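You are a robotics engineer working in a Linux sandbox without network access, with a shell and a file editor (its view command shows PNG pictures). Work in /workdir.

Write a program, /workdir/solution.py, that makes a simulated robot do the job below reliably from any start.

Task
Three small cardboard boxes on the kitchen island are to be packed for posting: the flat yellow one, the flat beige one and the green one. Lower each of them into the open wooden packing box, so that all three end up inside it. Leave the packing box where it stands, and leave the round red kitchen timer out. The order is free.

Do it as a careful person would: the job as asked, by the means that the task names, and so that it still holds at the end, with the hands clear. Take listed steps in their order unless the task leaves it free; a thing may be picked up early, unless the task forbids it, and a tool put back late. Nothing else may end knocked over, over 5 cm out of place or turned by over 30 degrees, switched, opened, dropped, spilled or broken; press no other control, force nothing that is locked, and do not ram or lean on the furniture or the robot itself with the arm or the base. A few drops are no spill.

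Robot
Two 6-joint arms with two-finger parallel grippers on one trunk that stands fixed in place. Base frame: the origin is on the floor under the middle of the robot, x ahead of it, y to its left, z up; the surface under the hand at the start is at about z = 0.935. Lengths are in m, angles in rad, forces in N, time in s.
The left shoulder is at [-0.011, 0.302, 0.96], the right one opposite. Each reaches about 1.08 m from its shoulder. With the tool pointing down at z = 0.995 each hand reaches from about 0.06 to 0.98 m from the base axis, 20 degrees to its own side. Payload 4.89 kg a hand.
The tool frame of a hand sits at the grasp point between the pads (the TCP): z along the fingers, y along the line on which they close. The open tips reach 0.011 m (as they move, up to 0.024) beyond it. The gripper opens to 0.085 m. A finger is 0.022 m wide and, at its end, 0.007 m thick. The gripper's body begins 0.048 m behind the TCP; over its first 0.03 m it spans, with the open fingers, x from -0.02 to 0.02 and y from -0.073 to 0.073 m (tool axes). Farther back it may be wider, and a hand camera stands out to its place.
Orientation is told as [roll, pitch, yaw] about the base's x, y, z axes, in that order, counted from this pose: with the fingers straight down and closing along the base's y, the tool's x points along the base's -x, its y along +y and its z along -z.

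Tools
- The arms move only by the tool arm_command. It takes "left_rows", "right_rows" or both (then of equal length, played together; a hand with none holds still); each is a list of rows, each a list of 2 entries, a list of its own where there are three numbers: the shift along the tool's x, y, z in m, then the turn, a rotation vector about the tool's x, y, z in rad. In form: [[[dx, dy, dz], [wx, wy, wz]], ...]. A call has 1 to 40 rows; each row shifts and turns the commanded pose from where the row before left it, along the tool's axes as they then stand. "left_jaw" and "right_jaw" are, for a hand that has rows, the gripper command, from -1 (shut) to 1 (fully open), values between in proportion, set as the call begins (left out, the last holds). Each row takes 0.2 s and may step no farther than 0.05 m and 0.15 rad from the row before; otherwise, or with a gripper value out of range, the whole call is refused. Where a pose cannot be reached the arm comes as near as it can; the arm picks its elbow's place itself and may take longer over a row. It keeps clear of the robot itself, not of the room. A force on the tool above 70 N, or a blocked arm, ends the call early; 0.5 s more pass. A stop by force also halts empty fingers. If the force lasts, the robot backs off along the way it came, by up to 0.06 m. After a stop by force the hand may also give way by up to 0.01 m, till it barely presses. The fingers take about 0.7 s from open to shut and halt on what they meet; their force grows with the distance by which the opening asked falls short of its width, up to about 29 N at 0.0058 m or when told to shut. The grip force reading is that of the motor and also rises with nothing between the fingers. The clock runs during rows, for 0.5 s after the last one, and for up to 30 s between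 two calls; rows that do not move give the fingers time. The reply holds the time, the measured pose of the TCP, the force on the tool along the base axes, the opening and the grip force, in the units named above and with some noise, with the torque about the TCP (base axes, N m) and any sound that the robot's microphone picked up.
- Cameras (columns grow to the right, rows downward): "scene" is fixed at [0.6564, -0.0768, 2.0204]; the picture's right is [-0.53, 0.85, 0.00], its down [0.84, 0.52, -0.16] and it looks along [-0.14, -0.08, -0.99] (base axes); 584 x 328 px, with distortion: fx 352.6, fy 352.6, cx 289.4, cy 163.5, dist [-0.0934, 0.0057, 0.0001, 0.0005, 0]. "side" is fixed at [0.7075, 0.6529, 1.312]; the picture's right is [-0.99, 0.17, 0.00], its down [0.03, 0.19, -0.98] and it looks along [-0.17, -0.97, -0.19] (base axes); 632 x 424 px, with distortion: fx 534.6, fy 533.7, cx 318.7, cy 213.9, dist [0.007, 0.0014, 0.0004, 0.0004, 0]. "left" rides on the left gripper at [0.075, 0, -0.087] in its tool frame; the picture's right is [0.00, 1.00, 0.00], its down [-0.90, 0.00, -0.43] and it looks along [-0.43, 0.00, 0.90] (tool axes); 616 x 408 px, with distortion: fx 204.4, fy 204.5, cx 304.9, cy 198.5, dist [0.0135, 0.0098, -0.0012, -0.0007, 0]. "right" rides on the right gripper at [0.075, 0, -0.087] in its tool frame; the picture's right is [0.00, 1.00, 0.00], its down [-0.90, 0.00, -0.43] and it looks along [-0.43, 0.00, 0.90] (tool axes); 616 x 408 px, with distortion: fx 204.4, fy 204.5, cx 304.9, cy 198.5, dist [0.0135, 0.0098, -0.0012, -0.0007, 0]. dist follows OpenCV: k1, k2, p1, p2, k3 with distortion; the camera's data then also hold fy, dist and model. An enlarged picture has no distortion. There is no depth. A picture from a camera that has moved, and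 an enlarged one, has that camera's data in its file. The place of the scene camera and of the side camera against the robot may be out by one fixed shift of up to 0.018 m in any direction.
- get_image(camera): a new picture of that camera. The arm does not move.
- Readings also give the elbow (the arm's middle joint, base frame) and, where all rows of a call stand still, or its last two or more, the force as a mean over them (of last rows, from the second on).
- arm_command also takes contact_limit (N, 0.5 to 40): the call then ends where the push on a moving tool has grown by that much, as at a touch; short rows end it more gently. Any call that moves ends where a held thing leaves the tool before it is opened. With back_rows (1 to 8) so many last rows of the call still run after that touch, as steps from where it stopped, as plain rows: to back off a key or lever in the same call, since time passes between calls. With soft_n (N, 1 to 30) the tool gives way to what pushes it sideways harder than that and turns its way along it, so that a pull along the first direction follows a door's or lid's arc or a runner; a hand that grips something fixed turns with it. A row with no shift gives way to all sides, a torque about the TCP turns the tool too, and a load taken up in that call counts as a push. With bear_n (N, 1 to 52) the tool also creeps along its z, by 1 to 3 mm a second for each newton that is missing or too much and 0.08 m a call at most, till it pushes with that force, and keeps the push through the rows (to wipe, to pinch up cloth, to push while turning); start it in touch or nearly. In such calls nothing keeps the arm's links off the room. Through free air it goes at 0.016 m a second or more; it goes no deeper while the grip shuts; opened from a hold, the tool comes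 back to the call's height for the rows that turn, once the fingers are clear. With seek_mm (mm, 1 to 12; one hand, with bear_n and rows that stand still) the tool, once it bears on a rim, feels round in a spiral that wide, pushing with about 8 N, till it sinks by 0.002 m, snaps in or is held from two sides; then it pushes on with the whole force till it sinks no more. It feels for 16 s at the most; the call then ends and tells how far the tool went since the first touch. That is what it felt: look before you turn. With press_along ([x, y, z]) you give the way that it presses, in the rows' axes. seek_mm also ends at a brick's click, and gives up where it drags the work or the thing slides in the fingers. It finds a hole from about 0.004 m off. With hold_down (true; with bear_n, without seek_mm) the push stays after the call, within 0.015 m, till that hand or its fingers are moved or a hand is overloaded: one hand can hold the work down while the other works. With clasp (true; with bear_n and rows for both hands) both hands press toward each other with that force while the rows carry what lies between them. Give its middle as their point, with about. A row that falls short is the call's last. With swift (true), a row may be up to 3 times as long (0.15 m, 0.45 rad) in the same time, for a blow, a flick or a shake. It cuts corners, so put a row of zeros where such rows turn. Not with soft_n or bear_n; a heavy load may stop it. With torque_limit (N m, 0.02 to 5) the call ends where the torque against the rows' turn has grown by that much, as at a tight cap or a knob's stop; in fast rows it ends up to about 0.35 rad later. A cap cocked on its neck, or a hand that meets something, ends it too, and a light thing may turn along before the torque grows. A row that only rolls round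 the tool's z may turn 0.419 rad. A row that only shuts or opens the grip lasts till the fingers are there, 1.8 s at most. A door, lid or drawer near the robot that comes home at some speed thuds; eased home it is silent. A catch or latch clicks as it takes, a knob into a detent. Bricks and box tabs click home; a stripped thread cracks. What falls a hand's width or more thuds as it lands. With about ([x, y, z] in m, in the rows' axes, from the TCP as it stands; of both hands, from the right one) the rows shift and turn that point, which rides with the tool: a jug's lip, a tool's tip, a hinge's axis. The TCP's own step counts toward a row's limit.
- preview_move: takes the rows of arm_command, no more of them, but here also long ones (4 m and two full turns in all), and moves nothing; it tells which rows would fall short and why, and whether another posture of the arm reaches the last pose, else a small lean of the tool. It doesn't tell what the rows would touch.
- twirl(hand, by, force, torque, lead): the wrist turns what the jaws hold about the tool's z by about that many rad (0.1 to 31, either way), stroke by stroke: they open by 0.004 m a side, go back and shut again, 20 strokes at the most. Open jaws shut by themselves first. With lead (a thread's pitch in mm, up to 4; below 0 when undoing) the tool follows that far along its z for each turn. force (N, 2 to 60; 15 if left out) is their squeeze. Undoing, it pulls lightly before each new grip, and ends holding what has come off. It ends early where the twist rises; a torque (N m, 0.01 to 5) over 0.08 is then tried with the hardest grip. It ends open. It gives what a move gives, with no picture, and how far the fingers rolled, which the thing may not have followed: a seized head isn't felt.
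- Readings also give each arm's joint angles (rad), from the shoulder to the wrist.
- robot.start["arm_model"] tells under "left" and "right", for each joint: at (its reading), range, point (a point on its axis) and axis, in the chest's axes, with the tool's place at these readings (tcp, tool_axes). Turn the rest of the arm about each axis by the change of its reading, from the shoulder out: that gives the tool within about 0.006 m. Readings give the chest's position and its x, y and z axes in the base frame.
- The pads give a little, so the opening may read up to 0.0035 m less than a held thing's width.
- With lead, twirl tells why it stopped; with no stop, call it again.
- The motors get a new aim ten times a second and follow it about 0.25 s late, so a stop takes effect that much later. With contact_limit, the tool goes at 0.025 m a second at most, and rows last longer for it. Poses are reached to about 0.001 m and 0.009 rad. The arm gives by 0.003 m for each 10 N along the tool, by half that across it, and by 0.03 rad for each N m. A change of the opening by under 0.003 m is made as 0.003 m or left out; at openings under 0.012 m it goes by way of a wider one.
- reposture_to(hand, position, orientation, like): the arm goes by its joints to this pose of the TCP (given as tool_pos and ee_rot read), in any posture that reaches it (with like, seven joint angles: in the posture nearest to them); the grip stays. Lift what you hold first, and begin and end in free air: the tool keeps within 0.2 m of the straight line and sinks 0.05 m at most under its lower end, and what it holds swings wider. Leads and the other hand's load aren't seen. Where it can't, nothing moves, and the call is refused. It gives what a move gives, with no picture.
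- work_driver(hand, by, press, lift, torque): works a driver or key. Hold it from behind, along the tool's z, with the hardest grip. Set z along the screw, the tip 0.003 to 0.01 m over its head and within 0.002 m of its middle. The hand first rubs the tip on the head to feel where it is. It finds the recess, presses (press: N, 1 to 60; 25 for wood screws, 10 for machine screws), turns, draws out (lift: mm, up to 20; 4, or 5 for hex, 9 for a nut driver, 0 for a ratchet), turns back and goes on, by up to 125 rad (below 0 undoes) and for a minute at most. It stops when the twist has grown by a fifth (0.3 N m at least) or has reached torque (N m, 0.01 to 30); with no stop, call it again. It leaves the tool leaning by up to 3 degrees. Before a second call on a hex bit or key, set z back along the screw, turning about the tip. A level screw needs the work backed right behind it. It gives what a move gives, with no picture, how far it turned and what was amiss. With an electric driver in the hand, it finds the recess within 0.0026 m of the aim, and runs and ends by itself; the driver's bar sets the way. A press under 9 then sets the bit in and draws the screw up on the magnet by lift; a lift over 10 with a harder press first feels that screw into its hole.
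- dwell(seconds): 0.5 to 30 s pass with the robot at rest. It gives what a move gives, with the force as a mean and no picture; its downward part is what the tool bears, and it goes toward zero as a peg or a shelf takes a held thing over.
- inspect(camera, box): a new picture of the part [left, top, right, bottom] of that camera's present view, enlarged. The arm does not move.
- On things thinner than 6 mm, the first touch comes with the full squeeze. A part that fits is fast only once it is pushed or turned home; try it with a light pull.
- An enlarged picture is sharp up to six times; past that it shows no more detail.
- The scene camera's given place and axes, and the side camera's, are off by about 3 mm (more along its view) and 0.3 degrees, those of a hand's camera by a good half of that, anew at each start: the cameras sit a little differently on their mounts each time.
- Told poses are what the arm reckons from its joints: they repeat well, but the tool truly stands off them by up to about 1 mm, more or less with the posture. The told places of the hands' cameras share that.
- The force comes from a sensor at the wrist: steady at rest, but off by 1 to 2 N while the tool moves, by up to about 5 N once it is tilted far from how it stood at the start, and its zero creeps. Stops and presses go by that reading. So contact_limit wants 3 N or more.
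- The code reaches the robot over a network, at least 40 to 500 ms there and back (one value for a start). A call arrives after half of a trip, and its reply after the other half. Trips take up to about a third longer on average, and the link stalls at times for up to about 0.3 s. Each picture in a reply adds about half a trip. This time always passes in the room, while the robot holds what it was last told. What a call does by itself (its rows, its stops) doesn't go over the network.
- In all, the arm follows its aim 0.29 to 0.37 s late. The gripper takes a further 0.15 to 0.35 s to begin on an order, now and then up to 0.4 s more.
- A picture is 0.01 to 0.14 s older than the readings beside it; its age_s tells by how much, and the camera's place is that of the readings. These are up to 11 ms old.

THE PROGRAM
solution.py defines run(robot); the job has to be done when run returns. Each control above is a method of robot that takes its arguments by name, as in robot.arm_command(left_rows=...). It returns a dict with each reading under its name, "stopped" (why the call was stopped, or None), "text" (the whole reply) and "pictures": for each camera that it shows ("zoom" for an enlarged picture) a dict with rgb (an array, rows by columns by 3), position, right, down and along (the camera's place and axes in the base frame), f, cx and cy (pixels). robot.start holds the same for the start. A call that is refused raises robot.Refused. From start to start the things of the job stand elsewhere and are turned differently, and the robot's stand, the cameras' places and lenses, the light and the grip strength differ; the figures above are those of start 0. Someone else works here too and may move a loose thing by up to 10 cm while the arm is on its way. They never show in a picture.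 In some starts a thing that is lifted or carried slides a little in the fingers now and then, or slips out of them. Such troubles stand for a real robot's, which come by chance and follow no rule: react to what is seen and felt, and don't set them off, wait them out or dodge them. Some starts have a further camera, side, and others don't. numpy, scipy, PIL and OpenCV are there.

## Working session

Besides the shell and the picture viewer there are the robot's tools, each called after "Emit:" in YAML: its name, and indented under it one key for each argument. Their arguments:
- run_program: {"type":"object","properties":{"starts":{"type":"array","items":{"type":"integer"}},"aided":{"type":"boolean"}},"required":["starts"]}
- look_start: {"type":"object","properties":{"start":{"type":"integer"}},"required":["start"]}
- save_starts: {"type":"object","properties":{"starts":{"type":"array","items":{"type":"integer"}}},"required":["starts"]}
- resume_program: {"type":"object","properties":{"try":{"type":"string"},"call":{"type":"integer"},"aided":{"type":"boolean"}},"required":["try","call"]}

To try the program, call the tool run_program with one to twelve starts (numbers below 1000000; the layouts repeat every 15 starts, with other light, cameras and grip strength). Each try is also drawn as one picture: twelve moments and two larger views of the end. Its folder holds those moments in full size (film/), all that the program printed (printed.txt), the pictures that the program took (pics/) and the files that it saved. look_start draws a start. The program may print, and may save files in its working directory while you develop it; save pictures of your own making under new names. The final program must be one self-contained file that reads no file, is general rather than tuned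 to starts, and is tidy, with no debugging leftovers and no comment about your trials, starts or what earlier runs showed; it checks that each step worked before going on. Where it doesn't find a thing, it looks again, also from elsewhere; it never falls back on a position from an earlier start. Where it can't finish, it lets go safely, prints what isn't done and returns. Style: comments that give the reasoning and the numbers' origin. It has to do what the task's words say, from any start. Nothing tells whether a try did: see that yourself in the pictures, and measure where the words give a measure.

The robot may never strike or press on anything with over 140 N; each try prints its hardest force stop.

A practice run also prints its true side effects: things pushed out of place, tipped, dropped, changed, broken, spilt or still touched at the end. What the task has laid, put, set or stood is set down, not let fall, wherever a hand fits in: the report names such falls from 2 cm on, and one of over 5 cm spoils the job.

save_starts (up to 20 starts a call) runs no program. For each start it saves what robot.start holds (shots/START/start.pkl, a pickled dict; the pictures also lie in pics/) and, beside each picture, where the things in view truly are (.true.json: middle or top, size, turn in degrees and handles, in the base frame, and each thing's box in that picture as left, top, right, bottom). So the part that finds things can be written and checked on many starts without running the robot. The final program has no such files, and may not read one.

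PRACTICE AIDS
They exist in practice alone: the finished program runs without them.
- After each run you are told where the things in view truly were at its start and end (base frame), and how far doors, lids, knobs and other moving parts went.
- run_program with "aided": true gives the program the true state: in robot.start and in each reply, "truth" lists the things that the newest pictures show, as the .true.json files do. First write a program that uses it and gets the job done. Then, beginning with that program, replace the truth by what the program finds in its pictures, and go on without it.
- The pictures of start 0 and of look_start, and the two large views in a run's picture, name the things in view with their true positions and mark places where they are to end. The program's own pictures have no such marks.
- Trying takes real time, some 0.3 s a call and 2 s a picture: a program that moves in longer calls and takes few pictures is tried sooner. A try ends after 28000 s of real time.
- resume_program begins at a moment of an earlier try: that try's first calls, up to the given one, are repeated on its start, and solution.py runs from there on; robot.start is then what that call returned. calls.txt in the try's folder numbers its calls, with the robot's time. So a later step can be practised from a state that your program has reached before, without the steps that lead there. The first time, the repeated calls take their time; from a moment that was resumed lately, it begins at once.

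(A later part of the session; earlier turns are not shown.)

```bash
cd /workdir; ls; wc -l src/*.py dev/*.py; cat src/a_geom.py
```

```text
dev
pics
runs
shots
solution.py
src
start0
  241 src/a_geom.py
  253 src/b_see.py
  247 src/c_plan.py
  176 src/d_job.py
  494 dev/_cat.py
   56 dev/aided_eyes.py
   27 dev/base.py
   32 dev/colours.py
   26 dev/data.py
   18 dev/grip.py
   12 dev/sheet.py
   10 dev/summ.py
   16 dev/tplan.py
   24 dev/truthw.py
   21 dev/tscene.py
 1653 total
import itertools
from dataclasses import dataclass

import cv2
import numpy as np
from scipy import ndimage
from scipy.spatial.transform import Rotation

# ---------------------------------------------------------------------------
# The things (m). Sizes are the things' own; all places come from pictures.
# ---------------------------------------------------------------------------
TABLE = 0.935                      # height of the island's top, from the task
SIZE = {
    "yellow": np.array([0.060, 0.084, 0.022]),
    "beige": np.array([0.060, 0.084, 0.022]),
    "green": np.array([0.088, 0.024, 0.072]),
    "crate": np.array([0.200, 0.120, 0.100]),    # the packing box, outside
    "timer": np.array([0.062, 0.062, 0.062]),    # a box round its body and dial
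}
CARTONS = ("yellow", "beige", "green")
WALL = 0.010                       # thickness of the crate's walls and floor
RIM = TABLE + SIZE["crate"][2]
HANDS = ("left", "right")

EX, EY, EZ = np.eye(3)
DOWN = np.diag([-1.0, 1.0, -1.0])  # tool axes at roll = pitch = yaw = 0
CORNERS = np.array(list(itertools.product((-0.5, 0.5), repeat=3)))


class Setback(Exception):
    """A step did not come out as planned: let go safely, look again, replan."""


# ---------------------------------------------------------------------------
# Geometry. A pose is a 4 x 4 matrix; solids are (poses, half sizes) of boxes.
# ---------------------------------------------------------------------------
def turn(rotvec):
    return Rotation.from_rotvec(rotvec).as_matrix()


def pose(axes=np.eye(3), place=(0.0, 0.0, 0.0)):
    axes, place = np.asarray(axes), np.asarray(place)
    out = np.zeros(np.broadcast_shapes(axes.shape[:-2], place.shape[:-1]) + (4, 4))
    out[..., :3, :3], out[..., :3, 3], out[..., 3, 3] = axes, place, 1.0
    return out


def shifted(T, by):
    return pose(place=by) @ T


def turned(T, rotvec, about):
    axes = turn(rotvec)
    return pose(axes, about - axes @ about) @ T


def apply(T, points):
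    return points @ np.swapaxes(T[..., :3, :3], -1, -2) + T[..., None, :3, 3]


def unit(v):
    return v / np.maximum(np.linalg.norm(v, axis=-1, keepdims=True), 1e-9)


def wrap(angle):
    return (angle + np.pi) % (2 * np.pi) - np.pi


def corners(name, T):
    return apply(T, CORNERS * SIZE[name])


def up_axis(T):
    """Index and upward direction of the thing's most nearly vertical axis."""
    k = int(np.argmax(np.abs(T[2, :3])))
    return k, T[:3, k] * np.sign(T[2, k])


def levelled(T):
    """The pose turned about its middle till its up axis is vertical."""
    up = up_axis(T)[1]
    return turned(T, unit(np.cross(up, EZ)) * np.arccos(min(up[2], 1.0)), T[:3, 3])


def spans(*boxes):
    """Solids from (x0, x1, y0, y1, z0, z1) extents."""
    b = np.array(boxes, float).reshape(-1, 3, 2)
    return pose(place=b.mean(2)), np.abs(b[..., 1] - b[..., 0]) / 2


def placed(T, solids):
    """The solids as carried by one pose or by each of several poses."""
    T = np.reshape(T, (-1, 1, 4, 4))
    return (T @ solids[0]).reshape(-1, 4, 4), np.tile(solids[1], (len(T), 1))


def joined(*solids):
    return (np.concatenate([np.zeros((0, 4, 4))] + [s[0] for s in solids]),
            np.concatenate([np.zeros((0, 3))] + [s[1] for s in solids]))


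def solids_of(name, T):
    if name != "crate":
        return placed(T, (pose()[None], SIZE[name][None] / 2))
    x, y, z = SIZE[name] / 2
    walls = [(s * x, s * (x - WALL), -y, y, -z, z) for s in (-1, 1)]
    walls += [(-x, x, s * y, s * (y - WALL), -z, z) for s in (-1, 1)]
    return placed(T, spans(*walls))


def clearance(a, b, enough=0.05):
    """Least gap between two sets of solids (separating axes; < 0 is overlap)."""
    (Ta, ha), (Tb, hb) = a, b
    apart = Ta[:, None, :3, 3] - Tb[None, :, :3, 3]
    reach = [(np.abs(T[:, :3, :3]) @ h[..., None])[..., 0] for T, h in (a, b)]
    i, j = np.nonzero((np.abs(apart) - reach[0][:, None] - reach[1]).max(-1) < enough)
    if not len(i):
        return enough
    A, B = Ta[i, :3, :3], Tb[j, :3, :3]
    rows_a, rows_b = A.swapaxes(1, 2), B.swapaxes(1, 2)
    mixed = np.cross(rows_a[:, :, None], rows_b[:, None]).reshape(-1, 9, 3)
    axes = unit(np.concatenate([rows_a, rows_b, mixed], 1))
    gap = (np.abs(axes @ apart[i, j, :, None]) - np.abs(axes @ A) @ ha[i, :, None]
           - np.abs(axes @ B) @ hb[j, :, None])
    return min(enough, float(gap.max(1).min()))


def lowest(solids):
    T, half = solids
    return float((T[:, 2, 3] - (np.abs(T[:, 2, :3]) * half).sum(1)).min())


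# ---------------------------------------------------------------------------
# The robot's shape and reach.
# ---------------------------------------------------------------------------
FULL_OPEN = 0.085


def tip_reach(width):
    """How far the tips stand beyond the TCP. The fingers swing on 0.0575 m
    links, which gives the task's 0.011 m when open and 0.024 m near shut."""
    return np.sqrt(0.0575 ** 2 - (0.037 - (FULL_OPEN - width) / 2) ** 2) - 0.033


def gripper(width):
    """The hand in its tool frame: the task's figures, filled in with measures
    from side views of the gripper."""
    w, tip = width / 2, tip_reach(width)
    knuckle = max(w + 0.032, 0.069)
    return spans(
        *[(-0.011, 0.011, s * w, s * (w + 0.007), tip - 0.038, tip) for s in (-1, 1)],
        *[(-0.009, 0.009, s * w, s * (w + 0.014), tip - 0.045, tip - 0.006) for s in (-1, 1)],
        (-0.015, 0.015, -knuckle, knuckle, -0.095, tip - 0.044),    # linkage
        (-0.020, 0.020, -0.043, 0.043, -0.104, -0.048),             # palm
        (-0.040, 0.040, -0.040, 0.040, -0.300, -0.103),             # body and wrist
        (-0.056, -0.030, -0.020, 0.020, -0.122, -0.084),            # block at its back
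        (0.062, 0.101, -0.016, 0.016, -0.130, -0.084))              # camera


class Arm:
    """Closed-form kinematics of one arm, elbow up, from the robot's arm model."""
    MIN_BEND = 0.25     # rad; a straighter elbow gains only 6 mm and steers badly
    MAX_ROLL = 2.90     # rad; the wrist's range is 3.05

    def __init__(self, start, hand):
        model = start["arm_model"][hand]
        p = np.array(model["point"]) + start["chest position"]
        across = np.array(model["axis"][1])
        self.base = p[0]
        self.upper_offset, self.fore_offset, self.wrist_offset = (p[[1, 3, 5]] - p[0]) @ across
        self.upper = np.linalg.norm(np.cross(p[3] - p[1], across))
        self.fore = np.linalg.norm(p[4] - p[3])
        self.wrist = np.linalg.norm(np.cross(p[6] - p[5], model["axis"][6]))
        self.tool = (np.array(model["tcp"]) - model["point"][5]) @ np.array(model["tool_axes"])[2]
        self.span = np.sqrt(self.upper ** 2 + self.fore ** 2
                            + 2 * self.upper * self.fore * np.cos(self.MIN_BEND))

    def _solve(self, T):
        x, z = T[..., :3, 0], T[..., :3, 2]
        centre = T[..., :3, 3] - self.tool * z - self.base
        radius = np.maximum(np.hypot(centre[..., 0], centre[..., 1]), 0.14)
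        pan = np.arctan2(centre[..., 1], centre[..., 0]) - np.arcsin(self.wrist_offset / radius)
        across = np.stack([-np.sin(pan), np.cos(pan), 0 * pan], -1)
        link = unit(np.cross(z, across))
        wrist = centre - self.wrist_offset * across - self.wrist * link
        roll = np.arctan2((np.cross(x, link) * z).sum(-1), -(x * link).sum(-1))
        return pan, across, link, wrist, roll

    def pan(self, T):
        return self._solve(T)[0]

    def stretch(self, T):
        """Shoulder to wrist distance as a share of the longest allowed."""
        return np.linalg.norm(self._solve(T)[3], axis=-1) / self.span

    def reaches(self, T):
        return (self.stretch(T) <= 1) & (np.abs(self._solve(T)[4]) <= self.MAX_ROLL)

    def leaning(self, T, about, most=0.8):
        """T, leaned outward about a point by as little as brings it in reach
        (the tool then adds its own length to the arm's), or None."""
        outward = unit((about - self.base) * (1, 1, 0))
        tries = turned(T, np.arange(0, most + 1e-6, 0.01)[:, None] * np.cross(outward, EZ), about)
        fit = np.nonzero(self.stretch(tries) <= 1)[0]
        return tries[fit[0]] if len(fit) and self.reaches(tries[fit[0]]) else None

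    def links(self, T):
        """Boxes round upper arm, forearm and wrist for an array of tool poses."""
        _, across, link, wrist, _ = self._solve(T)
        d = np.linalg.norm(wrist, axis=-1, keepdims=True)
        along = (d ** 2 + self.upper ** 2 - self.fore ** 2) / (2 * d)
        elbow = (wrist * along + np.cross(wrist, across)
                 * np.sqrt(np.maximum(self.upper ** 2 - along ** 2, 0))) / d
        out = []
        for a, b, offset, radius, half_width in (
                (0 * elbow, elbow, self.upper_offset, 0.055, 0.06),
                (elbow, wrist, self.fore_offset, 0.045, 0.06),
                (wrist, wrist + self.wrist * link, self.wrist_offset / 2, 0.045, 0.115)):
            x = unit(b - a)
            middle = self.base + (a + b) / 2 + offset * across
            half = [np.linalg.norm(b[0] - a[0]) / 2 + radius, half_width, radius]
            out.append((pose(np.stack([x, across, np.cross(x, across)], -1), middle),
                        np.tile(half, (len(T), 1))))
        return joined(*out)

    def between(self, a, b, step=0.02, swing=0.1):
        """Poses from a to b along the straight line. Yaw and lean change evenly,
        and yaw goes the way round that the wrist's range allows."""
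        ends = []
        for T in (a, b):
            z = T[:3, 2]
            lean = unit(np.cross(-EZ, z)) * np.arccos(np.clip(-z[2], -1, 1))
            x = turn(-lean) @ T[:3, 0]
            pan = self.pan(T)
            ends.append(np.r_[T[:3, 3], lean, pan + wrap(np.arctan2(-x[1], -x[0]) - pan)])
        change = ends[1] - ends[0]
        n = int(max(np.linalg.norm(change[:3]) / step, np.linalg.norm(change[3:]) / swing)) + 1
        v = ends[0] + np.arange(1, n + 1)[:, None] / n * change
        return pose(turn(v[:, 3:6]) @ turn(v[:, 6:] * EZ) @ DOWN, v[:, :3])
```

```bash
cd /workdir; cat src/b_see.py
```

```text
# ---------------------------------------------------------------------------
# Seeing: a thing is found by laying its outline over a picture and shifting it
# till its edges lie on contrast and its faces on the right colour.
# ---------------------------------------------------------------------------
LABEL = (0.053, 0.040)                  # the white label on a flat carton's broad face
AREA = ((0.28, 1.20), (-0.72, 0.66))    # x and y range that is searched: all an arm can get to
CELL = 0.004                            # grid of the search maps, about a scene-camera pixel


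def ramp(value, zero, one):
    return np.clip((value - zero) / (one - zero), 0, 1)


def outline(name):
    """Sample points on a thing's edges (with direction and the two faces that
    meet there) and on its faces (with the normal and whether on the label)."""
    half, edges, faces = SIZE[name] / 2, [], []

    def edge(a, b, face_1, face_2):
        n = max(2, round(np.linalg.norm(b - a) / 0.010))
        edges.extend((a + (b - a) * (i + 0.5) / n, unit(b - a), face_1, face_2) for i in range(n))

    def frame(x, y, z):
        ring = np.array([(x, y, z), (-x, y, z), (-x, -y, z), (x, -y, z)])
        for a, b in zip(ring, np.roll(ring, 1, 0)):
            edge(a, b, np.sign(z) * EZ, np.sign(z) * EZ)

    for k, s, t in itertools.product(range(3), (-1, 1), (-1, 1)):
        along, first, second = np.roll(np.eye(3), -k, 0)
        middle = (s * first + t * second) * half
        edge(middle - along * half, middle + along * half, s * first, t * second)
    if name == "crate":
        frame(*(half - (WALL, WALL, 0)))
        faces = [(p + np.sign(p) * (WALL / 2) * (1 - np.abs(d)) * (1, 1, 0), EZ, False)
                 for p, d, _, _ in edges if abs(p[0]) < half[0] - 0.001 and abs(p[1]) < half[1] - 0.001]
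    else:
        for s in (-1, 1):
            if name != "green":
                frame(LABEL[0] / 2, LABEL[1] / 2, s * half[2])
            for k in range(3):
                grid = [[s * half[k]] if i == k else np.linspace(-0.78, 0.78, 5) * half[i] if half[i] > 0.02
                        else [0.0] for i in range(3)]
                faces += [(np.array(p), s * np.eye(3)[k], name != "green" and k == 2 and abs(p[1]) < LABEL[1] / 2)
                          for p in itertools.product(*grid)]
    return [np.array(column) for column in (*zip(*edges), *zip(*faces))]


OUTLINE = {name: outline(name) for name in (*CARTONS, "crate")}


def sample(image, uv, outside=0.0):
    flat = uv.reshape(-1, uv.shape[-2], 2).astype(np.float32)
    out = cv2.remap(image, flat, None, cv2.INTER_LINEAR, borderValue=outside)
    return out.reshape(uv.shape[:-1] + image.shape[2:])


class View:
    """One picture, undistorted, with its colours taken relative to the island's
    wood, which cancels the camera's exposure and colour cast."""

    def __init__(self, picture, tool=None, width=None):
        self.place = np.asarray(picture["position"], float)
        self.axes = np.array([picture[k] for k in ("right", "down", "along")], float)
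        self.f = np.array([picture["f"], picture.get("fy", picture["f"])])
        self.centre = np.array([picture["cx"], picture["cy"]])
        matrix = np.array([[self.f[0], 0, self.centre[0]], [0, self.f[1], self.centre[1]], [0, 0, 1]])
        rgba = np.dstack([picture["rgb"], np.ones(picture["rgb"].shape[:2])]).astype(np.float32)
        rgba = cv2.undistort(rgba, matrix, np.asarray(picture.get("dist", np.zeros(5)), float))
        # Logarithms make shade a matter of the third channel alone; the added 8
        # keeps the grain of dark parts from turning into colour.
        red, green, blue = np.moveaxis(np.log(cv2.GaussianBlur(rgba[..., :3], (0, 0), 0.6) + 8), -1, 0)
        tint = np.dstack([red - green, green - blue, (red + green + blue) / 3])
        wood = (tint[..., 0] > 0.2) & (np.abs(tint[..., 1] - 0.6) < 0.35) & (tint[..., 2] > 3.8)
        self.tint = tint - (np.median(tint[wood], 0) if wood.any() else tint.mean((0, 1)))
        self.colour = self._colours()
        self._blurred = {}
        v, u = np.mgrid[:len(red), :len(red[0])]
        self.rays = (np.dstack([(u - self.centre[0]) / self.f[0], (v - self.centre[1]) / self.f[1],
                                np.ones(u.shape)]) @ self.axes).astype(np.float32)
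        self.screen = np.where(rgba[..., 3] > 0.99, 9, 0).astype(np.float32)
        if tool is not None:
            # The linkage's box is mostly air, so it hides only what looks dark.
            parts = placed(tool, gripper(width))
            dark = cv2.dilate((self.tint[..., 2] < -0.6).astype(np.uint8), np.ones((5, 5))) > 0
            self.screen = np.where(dark, self.depth([p[:7] for p in parts]), self.depth([p[:4] for p in parts]))

    def _colours(self):
        """Per pixel, 0 to 1, how well it suits each colour. Against the wood, in
        (log R/G, log G/B, log brightness), the things typically read: yellow
        (-.22, .46, .2), green (-.74, .10, -.3), beige (-.24, -.19, .35), the
        crate's rim (-.20, -.10, .35), labels (-.31, -.40, .5), red above .6.
        The wood itself scatters by about 0.1."""
        r, g, light = np.moveaxis(self.tint, -1, 0)
        lit = ramp(light, -1.6, -1.2)
        pale = ramp(r, -0.04, -0.16) * ramp(r, -0.50, -0.40) * ramp(g, 0.20, 0.08) * ramp(g, -0.48, -0.36)
        return {
            "yellow": ramp(g - r, 0.25, 0.45) * ramp(g, 0.10, 0.25) * ramp(r, -0.55, -0.40) * lit,
            "green": ramp(r, -0.35, -0.50) * ramp(g, -0.35, -0.20) * lit,
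            "beige": pale * ramp(g, 0.02, -0.10) * ramp(light, -0.7, -0.2),
            "crate": pale * ramp(light, -0.15, 0.15),
            "label": ramp(r, -0.12, -0.22) * ramp(g, -0.18, -0.30) * ramp(light, -0.3, 0.1),
            "timer": ramp(r, 0.40, 0.60) * lit,
            "wood": ramp(np.abs(r), 0.30, 0.22) * ramp(np.abs(g), 0.35, 0.25) * ramp(light, -1.0, -0.7)}

    def project(self, points):
        p = (points - self.place) @ self.axes.T
        depth = np.maximum(p[..., 2], 1e-3)
        return p[..., :2] / depth[..., None] * self.f + self.centre, depth

    def depth(self, solids):
        """Per pixel, the depth at which the solids or the own hand block the view."""
        out = self.screen.copy()
        for T, half in zip(*solids):
            uv, depth = self.project(apply(T, CORNERS * 2 * half))
            if depth.max() < 0.01:
                continue
            (u0, v0), (u1, v1) = np.clip([uv.min(0), uv.max(0) + 2], 0, 9999).astype(int)
            rays = self.rays[v0:v1, u0:u1] @ T[:3, :3] + 1e-9
            eye = (self.place - T[:3, 3]) @ T[:3, :3]
            a, b = (-half - eye) / rays, (half - eye) / rays
            near, far = np.minimum(a, b).max(-1), np.maximum(a, b).min(-1)
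            hit = (near < far) & (near > 0)
            out[v0:v1, u0:u1][hit] = np.minimum(out[v0:v1, u0:u1][hit], near[hit])
        return out

    def plan_view(self, image, height):
        """The image as a map of the level plane at this height (rows x, columns y)."""
        x, y = np.mgrid[AREA[0][0]:AREA[0][1]:CELL, AREA[1][0]:AREA[1][1]:CELL]
        uv, depth = self.project(np.dstack([x, y, np.full(x.shape, height)]))
        return sample(image.astype(np.float32), uv) * (sample(self.screen, uv) > depth)

    def rate(self, name, poses, screen, slack):
        """For each pose: how well its edges and its colours fit (0 to 1) and the
        share of its near side that is in sight. Edges count within the slack (m)."""
        points, along, face_1, face_2, spots, normals, on_label = OUTLINE[name]
        eye = ((self.place - poses[:, :3, 3])[:, None] @ poses[:, :3, :3])
        near = np.maximum(((eye - points) * face_1).sum(-1), ((eye - points) * face_2).sum(-1)) > 0
        uv, depth = self.project(apply(poses, points))
        way = unit(self.project(apply(poses, points + 0.001 * along))[0] - uv)
        reach = float(np.clip(round(slack * self.f[0] / np.median(depth)), 1, 6))
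        if reach not in self._blurred:
            # Colour counts more than brightness: shadows have edges too.
            self._blurred[reach] = cv2.GaussianBlur(self.tint * np.float32((3, 2, 1)), (0, 0), 0.5 * reach)
        sides = [uv + s * reach * way[..., ::-1] * (1, -1) for s in (-1, 1)]
        contrast = np.linalg.norm(np.subtract(*[sample(self._blurred[reach], s) for s in sides]), axis=-1)
        seen = near & (np.minimum(*[sample(screen, s) for s in sides]) > depth - 0.006)
        edges = (seen * contrast / (contrast + 0.3)).sum(1) / (seen.sum(1) + 3)

        facing = np.maximum((unit(eye - spots) * normals).sum(-1), 0)
        uv, depth = self.project(apply(poses, spots))
        facing *= sample(screen, uv) > depth - 0.006
        match = sample(self.colour[name], uv)
        if on_label.any():
            match = np.where(on_label, np.maximum(0.6 * match, sample(self.colour["label"], uv)), match)
        colours = (facing * match).sum(1) / (facing.sum(1) + 1)
        return edges, colours, seen.sum(1) / near.sum(1)


@dataclass
class Fit:
    pose: np.ndarray
    score: float
    edges: float
    colours: float
    in_sight: float


ON_A_LEVEL = np.eye(6)[[0, 1, 5]]       # freedoms (shift, turn) of a thing that rests on a level


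def nudged(name, poses, freedoms, offsets):
    """Each pose moved by each combination of the offsets (m) along the freedoms.
    Turns are scaled so that they move the corners by about as much."""
    steps = np.array(list(itertools.product(offsets, repeat=len(freedoms)))) @ freedoms
    spins = turn(steps[:, 3:] / np.linalg.norm(SIZE[name]) * 2)
    return pose(spins @ poses[:, None, :3, :3], poses[:, None, :3, 3] + steps[:, :3]).reshape(-1, 4, 4)


def fit(views, name, guesses, freedoms, hiding):
    """The best pose near any of the guesses: a coarse to fine pattern search that
    carries several candidates, since parallel edges make false peaks."""
    screens = [view.depth(hiding) for view in views]

    def rate(poses, slack):
        parts = [np.mean([view.rate(name, chunk, screen, slack) for view, screen in zip(views, screens)], 0)
                 for chunk in np.array_split(poses, len(poses) // 2000 + 1)]
        edges, colours, in_sight = np.concatenate(parts, 1)
        # What is mostly hidden must not win by having little to disagree with.
        return (edges + 0.25 * colours) * ramp(in_sight, -0.6, 0.6), edges, colours, in_sight

    poses = guesses
    for slack, keep in ((0.004, 12), (0.004, 6), (0.002, 4), (0.002, 3), (0.001, 2), (0.001, 1), (0.0005, 1)):
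        best = []
        for k in np.argsort(-rate(poses, slack)[0])[:300]:
            if len(best) < keep and all(np.abs(corners(name, poses[k]) - corners(name, T)).max() > 1.5 * slack
                                        for T in best):
                best.append(poses[k])
        poses = nudged(name, np.array(best), freedoms, (0, -slack, slack))
    rating = np.array(rate(poses, 0.001))
    k = int(np.argmax(rating[0]))
    return Fit(poses[k], *rating[:, k])


def peaks(image, count, floor):
    """Places (x, y), values and grid cells of a plan view's highest local maxima."""
    cells = np.argwhere((image == ndimage.maximum_filter(image, 11)) & (image > floor))
    cells = cells[np.argsort(-image[tuple(cells.T)])[:count]]
    return [(np.array([AREA[0][0], AREA[1][0]]) + CELL * cell, tuple(cell)) for cell in cells]


def crate_guesses(view):
    """Poses at which a pale frame of the rim's size stands out of its surroundings."""
    r, _, light = np.moveaxis(view.tint, -1, 0)
    pale = view.plan_view(view.colour["crate"] + np.clip(light - 2 * r, -0.5, 0.8), RIM)
    x, y = np.mgrid[-34:35, -34:35] * CELL
    yaws, replies = np.radians(np.arange(0, 180, 5)), []
    for yaw in yaws:
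        out = np.maximum(np.abs(x * np.cos(yaw) + y * np.sin(yaw)) - SIZE["crate"][0] / 2,
                         np.abs(y * np.cos(yaw) - x * np.sin(yaw)) - SIZE["crate"][1] / 2) + WALL / 2
        rim, beside = np.abs(out) < WALL / 2, np.abs(np.abs(out) - 1.3 * WALL) < WALL / 2
        replies.append(cv2.filter2D(pale, -1, rim / rim.sum() - beside / beside.sum()))
    found = [pose(turn(EZ * yaws[np.argmax(np.array(replies)[:, cell[0], cell[1]])]), (*xy, (TABLE + RIM) / 2))
             for xy, cell in peaks(np.max(replies, 0), 3, 0.05)]
    return [nudged("crate", T[None], ON_A_LEVEL, (-0.004, 0, 0.004)) for T in found]


def blobs(view, name, height, count):
    """Places (x, y) of carton-sized patches of the thing's colour."""
    colour = view.colour[name]
    if name == "beige":
        colour = colour + 1.5 * view.colour["label"]
    elif name == "yellow":
        colour = colour + 0.3 * view.colour["label"] * (cv2.blur(colour, (15, 15)) > 0.1)
    patch = view.plan_view(colour, height)
    patch = cv2.GaussianBlur(patch, (0, 0), 0.018 / CELL) - cv2.GaussianBlur(patch, (0, 0), 0.045 / CELL)
    if name == "beige":
        # Pale things abound off the island; this one lies amid wood.
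        patch *= ramp(cv2.GaussianBlur(view.plan_view(view.colour["wood"], height), (0, 0), 0.05 / CELL), 0.1, 0.4)
    return [xy for xy, _ in peaks(patch, count, 0.08)]


def resting_guesses(view, name, xy, height, floor):
    """A carton on each of its three faces, at all yaws, round a patch that was
    located on the plane at this height."""
    out = []
    for k in range(3):
        middle = floor + SIZE[name][k] / 2
        place = view.place + (np.r_[xy, height] - view.place) * (view.place[2] - middle) / (view.place[2] - height)
        axes = turn(np.radians(np.arange(0, 180, 10))[:, None] * EZ) @ np.roll(np.eye(3), 2 - k, 0)
        out.append(nudged(name, pose(axes, place), ON_A_LEVEL[:2], np.arange(-0.015, 0.0151, 0.006)))
    return np.concatenate(out)
```

```bash
cd /workdir; cat src/c_plan.py
```

```text
# ---------------------------------------------------------------------------
# Planning: how to take a carton and where to set it down.
# ---------------------------------------------------------------------------
GRIP_DEPTH = 0.020      # of the pads over a carton's side; deeper, and the knuckles
#                         would meet the rim when an upright carton is set down
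TIP_GAP = 0.004         # tips above the surface: four times the arm's error
OPEN_ROOM = 0.018       # extra opening on the way to a carton
LET_GO_ROOM = 0.008     # extra opening that frees it
MIN_GAP = 0.003         # least planned gap: hand camera (2 mm) plus arm (1 mm)
GOOD_GAP = 0.008        # more than this earns a plan nothing
OVER = 0.020            # a carried carton passes this far over the rim


@dataclass
class Grasp:
    name: str
    hand: str
    width: float        # of the carton between the pads
    opening: float      # of the jaws on the way down
    way: np.ndarray     # tool poses from above the carton down to the grip
    held: np.ndarray    # pose of the carton in the tool frame, once gripped
    cost: float
    square: bool        # the pads lie parallel to the carton's faces


@dataclass
class Placing:
    rest: np.ndarray    # pose of the carton once it is set down
    way: np.ndarray     # tool poses from above the spot down to it
    cost: float


def tightness(gap):
    """Cost of a narrow gap, in the planner's unit: one radian of lean."""
    return 150 * max(GOOD_GAP - gap, 0)


def squared(held):
    """An in-hand pose as the pads force it: centred, and parallel to them."""
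    k = int(np.argmax(np.abs(held[1, :3])))
    axis = held[:3, k] * np.sign(held[1, k])
    held = turned(held, unit(np.cross(axis, EY)) * np.arccos(min(axis[1], 1.0)), held[:3, 3])
    return shifted(held, -held[1, 3] * EY)


class Planner:
    def __init__(self, arms, things):
        self.arms, self.things = arms, things

    def obstacles(self, but=None):
        return joined(*[solids_of(n, T) for n, T in self.things.items() if n != but])

    def is_packed(self, name):
        """Wholly within the walls and under the rim, give or take the 4 mm
        to which a carton's corners are known."""
        if name not in self.things or "crate" not in self.things:
            return False
        local = apply(np.linalg.inv(self.things["crate"]), corners(name, self.things[name]))
        return bool((np.abs(local) <= SIZE["crate"] / 2 - (WALL, WALL, 0) + 0.004).all())

    def gap(self, hand, way, widths, obstacles, load=None):
        """Least gap of arm, hand and load to the obstacles along the way."""
        links = self.arms[hand].links(way)
        parts = joined(*[placed(way, gripper(w)) for w in widths])
        if lowest(parts) < TABLE + TIP_GAP / 2:
            return -1.0
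        if load is not None:
            parts = joined(parts, placed(way, load))
        # The links' boxes are rough, and no sensor feels them: 0.01 m more.
        return min(clearance(parts, obstacles), clearance(links, obstacles) - 0.01)

    def rise(self, hand, tool, about, heights, along=EZ):
        """Tool poses at these heights over a pose, each leaned into reach."""
        way = [self.arms[hand].leaning(shifted(tool, along * h), about + along * h) for h in heights]
        return None if any(T is None for T in way) else np.array(way)

    def grips(self, name, T):
        """All grips from above as (cost, tool pose, width, square), best first.
        Pitching about the closing line keeps the pads flat on the carton and is
        cheap; rolling makes the carton tip as the jaws shut, so it is dear."""
        size, (k, up) = SIZE[name], up_axis(T)
        depth = min(GRIP_DEPTH, size[k] - TIP_GAP)
        out = []
        for g in range(3):
            if g == k or size[g] > FULL_OPEN - 0.010:
                continue
            length = size[3 - k - g]
            for sign, pitch, roll, slide in itertools.product(
                    (1, -1), np.radians((0, 8, -8, 16, -16, 24, -24, 32, -32, 40, -40)),
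                    np.radians((0, 5, -5, 10, -10)), (0, 0.15, -0.15, 0.3, -0.3)):
                y = sign * T[:3, g]
                x = np.cross(up, y)
                axes = turn(x * roll) @ turn(y * pitch) @ np.stack([x, y, -up], 1)
                # The lowest corner of the two tips goes to the grip's depth.
                sag = 0.011 * abs(np.sin(pitch)) + (size[g] / 2 + 0.007) * abs(np.sin(roll))
                tips = (T[:3, 3] + up * (size[k] / 2 - depth + sag)
                        + x * (slide * length + 0.006 * axes[:, 2] @ x))
                cost = abs(pitch) + 6 * abs(roll) + 1.5 * abs(slide) + 2 * size[g]
                out.append((cost, pose(axes, tips - axes[:, 2] * tip_reach(size[g])), size[g], roll == 0))
        return sorted(out, key=lambda grip: grip[0])

    def grasps(self, name, hand, T=None, most=12):
        """The best few grips that this hand can get to."""
        T = self.things[name] if T is None else T
        arm, obstacles, grips = self.arms[hand], self.obstacles(but=name), self.grips(name, T)
        found = []
        for (cost, tool, width, square), ok in zip(grips, arm.reaches(np.array([g[1] for g in grips]))):
            if not ok:
                continue
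            if len(found) >= most and cost > found[most - 1].cost:
                break
            opening = min(width + OPEN_ROOM, FULL_OPEN)
            if self.gap(hand, tool[None], (width,), obstacles) < MIN_GAP:
                continue
            for along in (EZ, -tool[:3, 2] / -tool[2, 2]):
                way = self.rise(hand, tool, tool[:3, 3], (0.10, 0.07, 0.035, 0.015, 0), along)
                if way is None:
                    continue
                gap = self.gap(hand, way, (width, opening), obstacles)
                if gap >= MIN_GAP:
                    found.append(Grasp(name, hand, width, opening, way, squared(np.linalg.inv(tool) @ T),
                                       cost + tightness(gap) + 0.3 * arm.stretch(tool), square))
                    found.sort(key=lambda grasp: grasp.cost)
                    break
        return found[:most]

    def placing(self, grasp, held, rest, top, cost=0.0):
        """The way down to a resting pose, from where the carton's foot is at
        the height top. Where the reach asks for it the carton leans; at the
        end by no more than lets it settle on the same face."""
        name, hand = grasp.name, grasp.hand
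        tool = rest @ np.linalg.inv(held)
        foot = corners(name, rest)[:, 2].min()
        way = self.rise(hand, tool, rest[:3, 3], np.linspace(top - foot, 0, 8))
        if way is None:
            return None
        leans = np.arccos(np.clip((np.einsum("nij,ij->n", way[:, :3, :3], tool[:3, :3]) - 1) / 2, -1, 1))
        if leans[-1] > 0.17:
            return None
        for T, height in zip(way, np.linspace(top, foot, 8)):
            T[2, 3] += height - corners(name, T @ held)[:, 2].min()
        under = [n for n in CARTONS if n in self.things and n != name
                 and abs(corners(n, self.things[n])[:, 2].max() - foot) < 0.003]
        beside = joined(*[solids_of(n, T) for n, T in self.things.items() if n != name and n not in under])
        gap = min(self.gap(hand, way, (grasp.width,), beside, solids_of(name, held)),
                  self.gap(hand, way, (grasp.width + LET_GO_ROOM,), beside))
        if gap < MIN_GAP:
            return None
        return Placing(rest, way, cost + tightness(gap) + 3 * leans[-1] + leans[0])

    def resting(self, name, held, up, yaw, xy, floor):
        """Pose of a held carton set level on a floor, the pads closing along yaw."""
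        y = np.array([np.cos(yaw), np.sin(yaw), 0])
        own_y, own_up = held[1, :3].round(), up
        axes = np.stack([np.cross(y, EZ), y, EZ], 1) @ np.stack([np.cross(own_y, own_up), own_y, own_up])
        return pose(axes, (*xy, floor + np.abs(own_up) @ SIZE[name] / 2))

    def packing(self, grasp, held):
        """The best way to set a held carton into the crate, or None.

        The hand is 0.14 m wide, so it only gets deep into the crate lengthwise
        and near the middle. Flat cartons are therefore stacked in the middle,
        and upright ones, held above the rim, go beside the stack."""
        name, crate = grasp.name, self.things["crate"]
        packed = [n for n in CARTONS if n != name and self.is_packed(n)]
        k = int(np.argmax(np.abs(held[2, :3])))
        up = -np.sign(held[2, k]) * np.eye(3)[k]
        flat = SIZE[name][k] < 0.03
        heading = np.arctan2(crate[1, 0], crate[0, 0])
        best = None
        for yaw, x in itertools.product((heading, heading + np.pi), np.arange(-0.06, 0.0601, 0.003)):
            if flat and abs(x) > 0.02:
                continue
            rest = self.resting(name, held, up, yaw, crate[:2, 3] + x * crate[:2, 0], TABLE + WALL)
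            column = placed(rest, (pose()[None], SIZE[name][None] / 2 + 0.1 * np.abs(up)))
            below = [n for n in packed if clearance(column, solids_of(n, self.things[n])) < 0.001]
            cost = 10 * abs(x) if flat else 0.0
            if below:
                base = max(below, key=lambda n: corners(n, self.things[n])[:, 2].max())
                rest[2, 3] += corners(base, self.things[base])[:, 2].max() - TABLE - WALL
                off = np.abs(np.linalg.inv(self.things[base]) @ rest[:, 3])[:3]
                off[up_axis(self.things[base])[0]] = -1
                if (off > SIZE[base] / 2 - 0.012).any() or corners(name, rest)[:, 2].max() > RIM:
                    continue
                cost = 30 * off.max()
            if best is None or cost < best.cost:
                option = self.placing(grasp, held, rest, RIM + OVER, cost)
                if option and (best is None or option.cost < best.cost):
                    best = option
        return best

    def direct(self, name, T=None, hands=HANDS, most=12):
        """The best grasp from which the carton can go straight into the crate."""
        best, known = None, {}
        for hand in hands:
            for grasp in self.grasps(name, hand, T, most):
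                if not grasp.square or best and grasp.cost >= best[0]:
                    continue
                key = (hand, np.abs(grasp.held).round(3).tobytes(),
                       np.sign(np.round(grasp.held[0, :3] @ grasp.held[2, :3].round(), 2)),
                       np.sign(grasp.held[0, 3].round(3)))
                if key not in known:
                    known[key] = self.packing(grasp, grasp.held)
                if known[key] and (best is None or grasp.cost + known[key].cost < best[0]):
                    best = (grasp.cost + known[key].cost, grasp, known[key])
        return best

    def staging(self, name, is_bare):
        """A grasp, and a free spot on the island from which a second, upright
        grasp can pack the carton: for one that lies too far out or too near the
        crate for a good grip, or that only the wrong hand reaches."""
        T = levelled(self.things[name])
        _, tool, width, _ = self.grips(name, T)[0]
        plain = squared(np.linalg.inv(tool) @ T)
        packers = [hand for hand in HANDS
                   if self.packing(Grasp(name, hand, width, width, None, plain, 0, True), plain)]
        grasps = sorted((g for hand in HANDS for g in self.grasps(name, hand, most=2)), key=lambda g: g.cost)
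        spots = [np.array(xy) for xy in itertools.product(np.arange(0.40, 0.90, 0.025),
                                                          np.arange(-0.35, 0.351, 0.025))]
        # Short way there and short way on to the crate; 0.09 m round the spot
        # is room for the hand at any yaw.
        spots.sort(key=lambda xy: np.linalg.norm(xy - T[:2, 3])
                   + 0.5 * np.linalg.norm(xy - self.things["crate"][:2, 3]))
        obstacles = self.obstacles(but=name)
        for grasp, xy in itertools.product(grasps, spots):
            upright = pose(DOWN, (*xy, TABLE + 0.06))
            takers = [hand for hand in packers if self.arms[hand].stretch(upright) < 0.97]
            if (not takers or not is_bare(xy)
                    or clearance(spans((xy[0], xy[0], xy[1], xy[1], TABLE, RIM)), obstacles, 0.2) < 0.10):
                continue
            for rest in self.stagings(grasp, grasp.held, xy):
                if self.direct(name, rest.rest, takers, most=1):
                    return grasp, rest
        return None

    def stagings(self, grasp, held, xy):
        """Ways to set a held carton down on a spot, the smallest turn first."""
        k = int(np.argmax(np.abs(held[2, :3])))
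        up = -np.sign(held[2, k]) * np.eye(3)[k]
        yaw = np.arctan2(grasp.way[-1][1, 1], grasp.way[-1][0, 1])
        for by in np.radians((0, 30, -30, 60, -60, 90, -90)):
            option = self.placing(grasp, held, self.resting(grasp.name, held, up, yaw + by, xy, TABLE),
                                  TABLE + 0.03)
            if option and option.cost < 0.3:
                yield option
```

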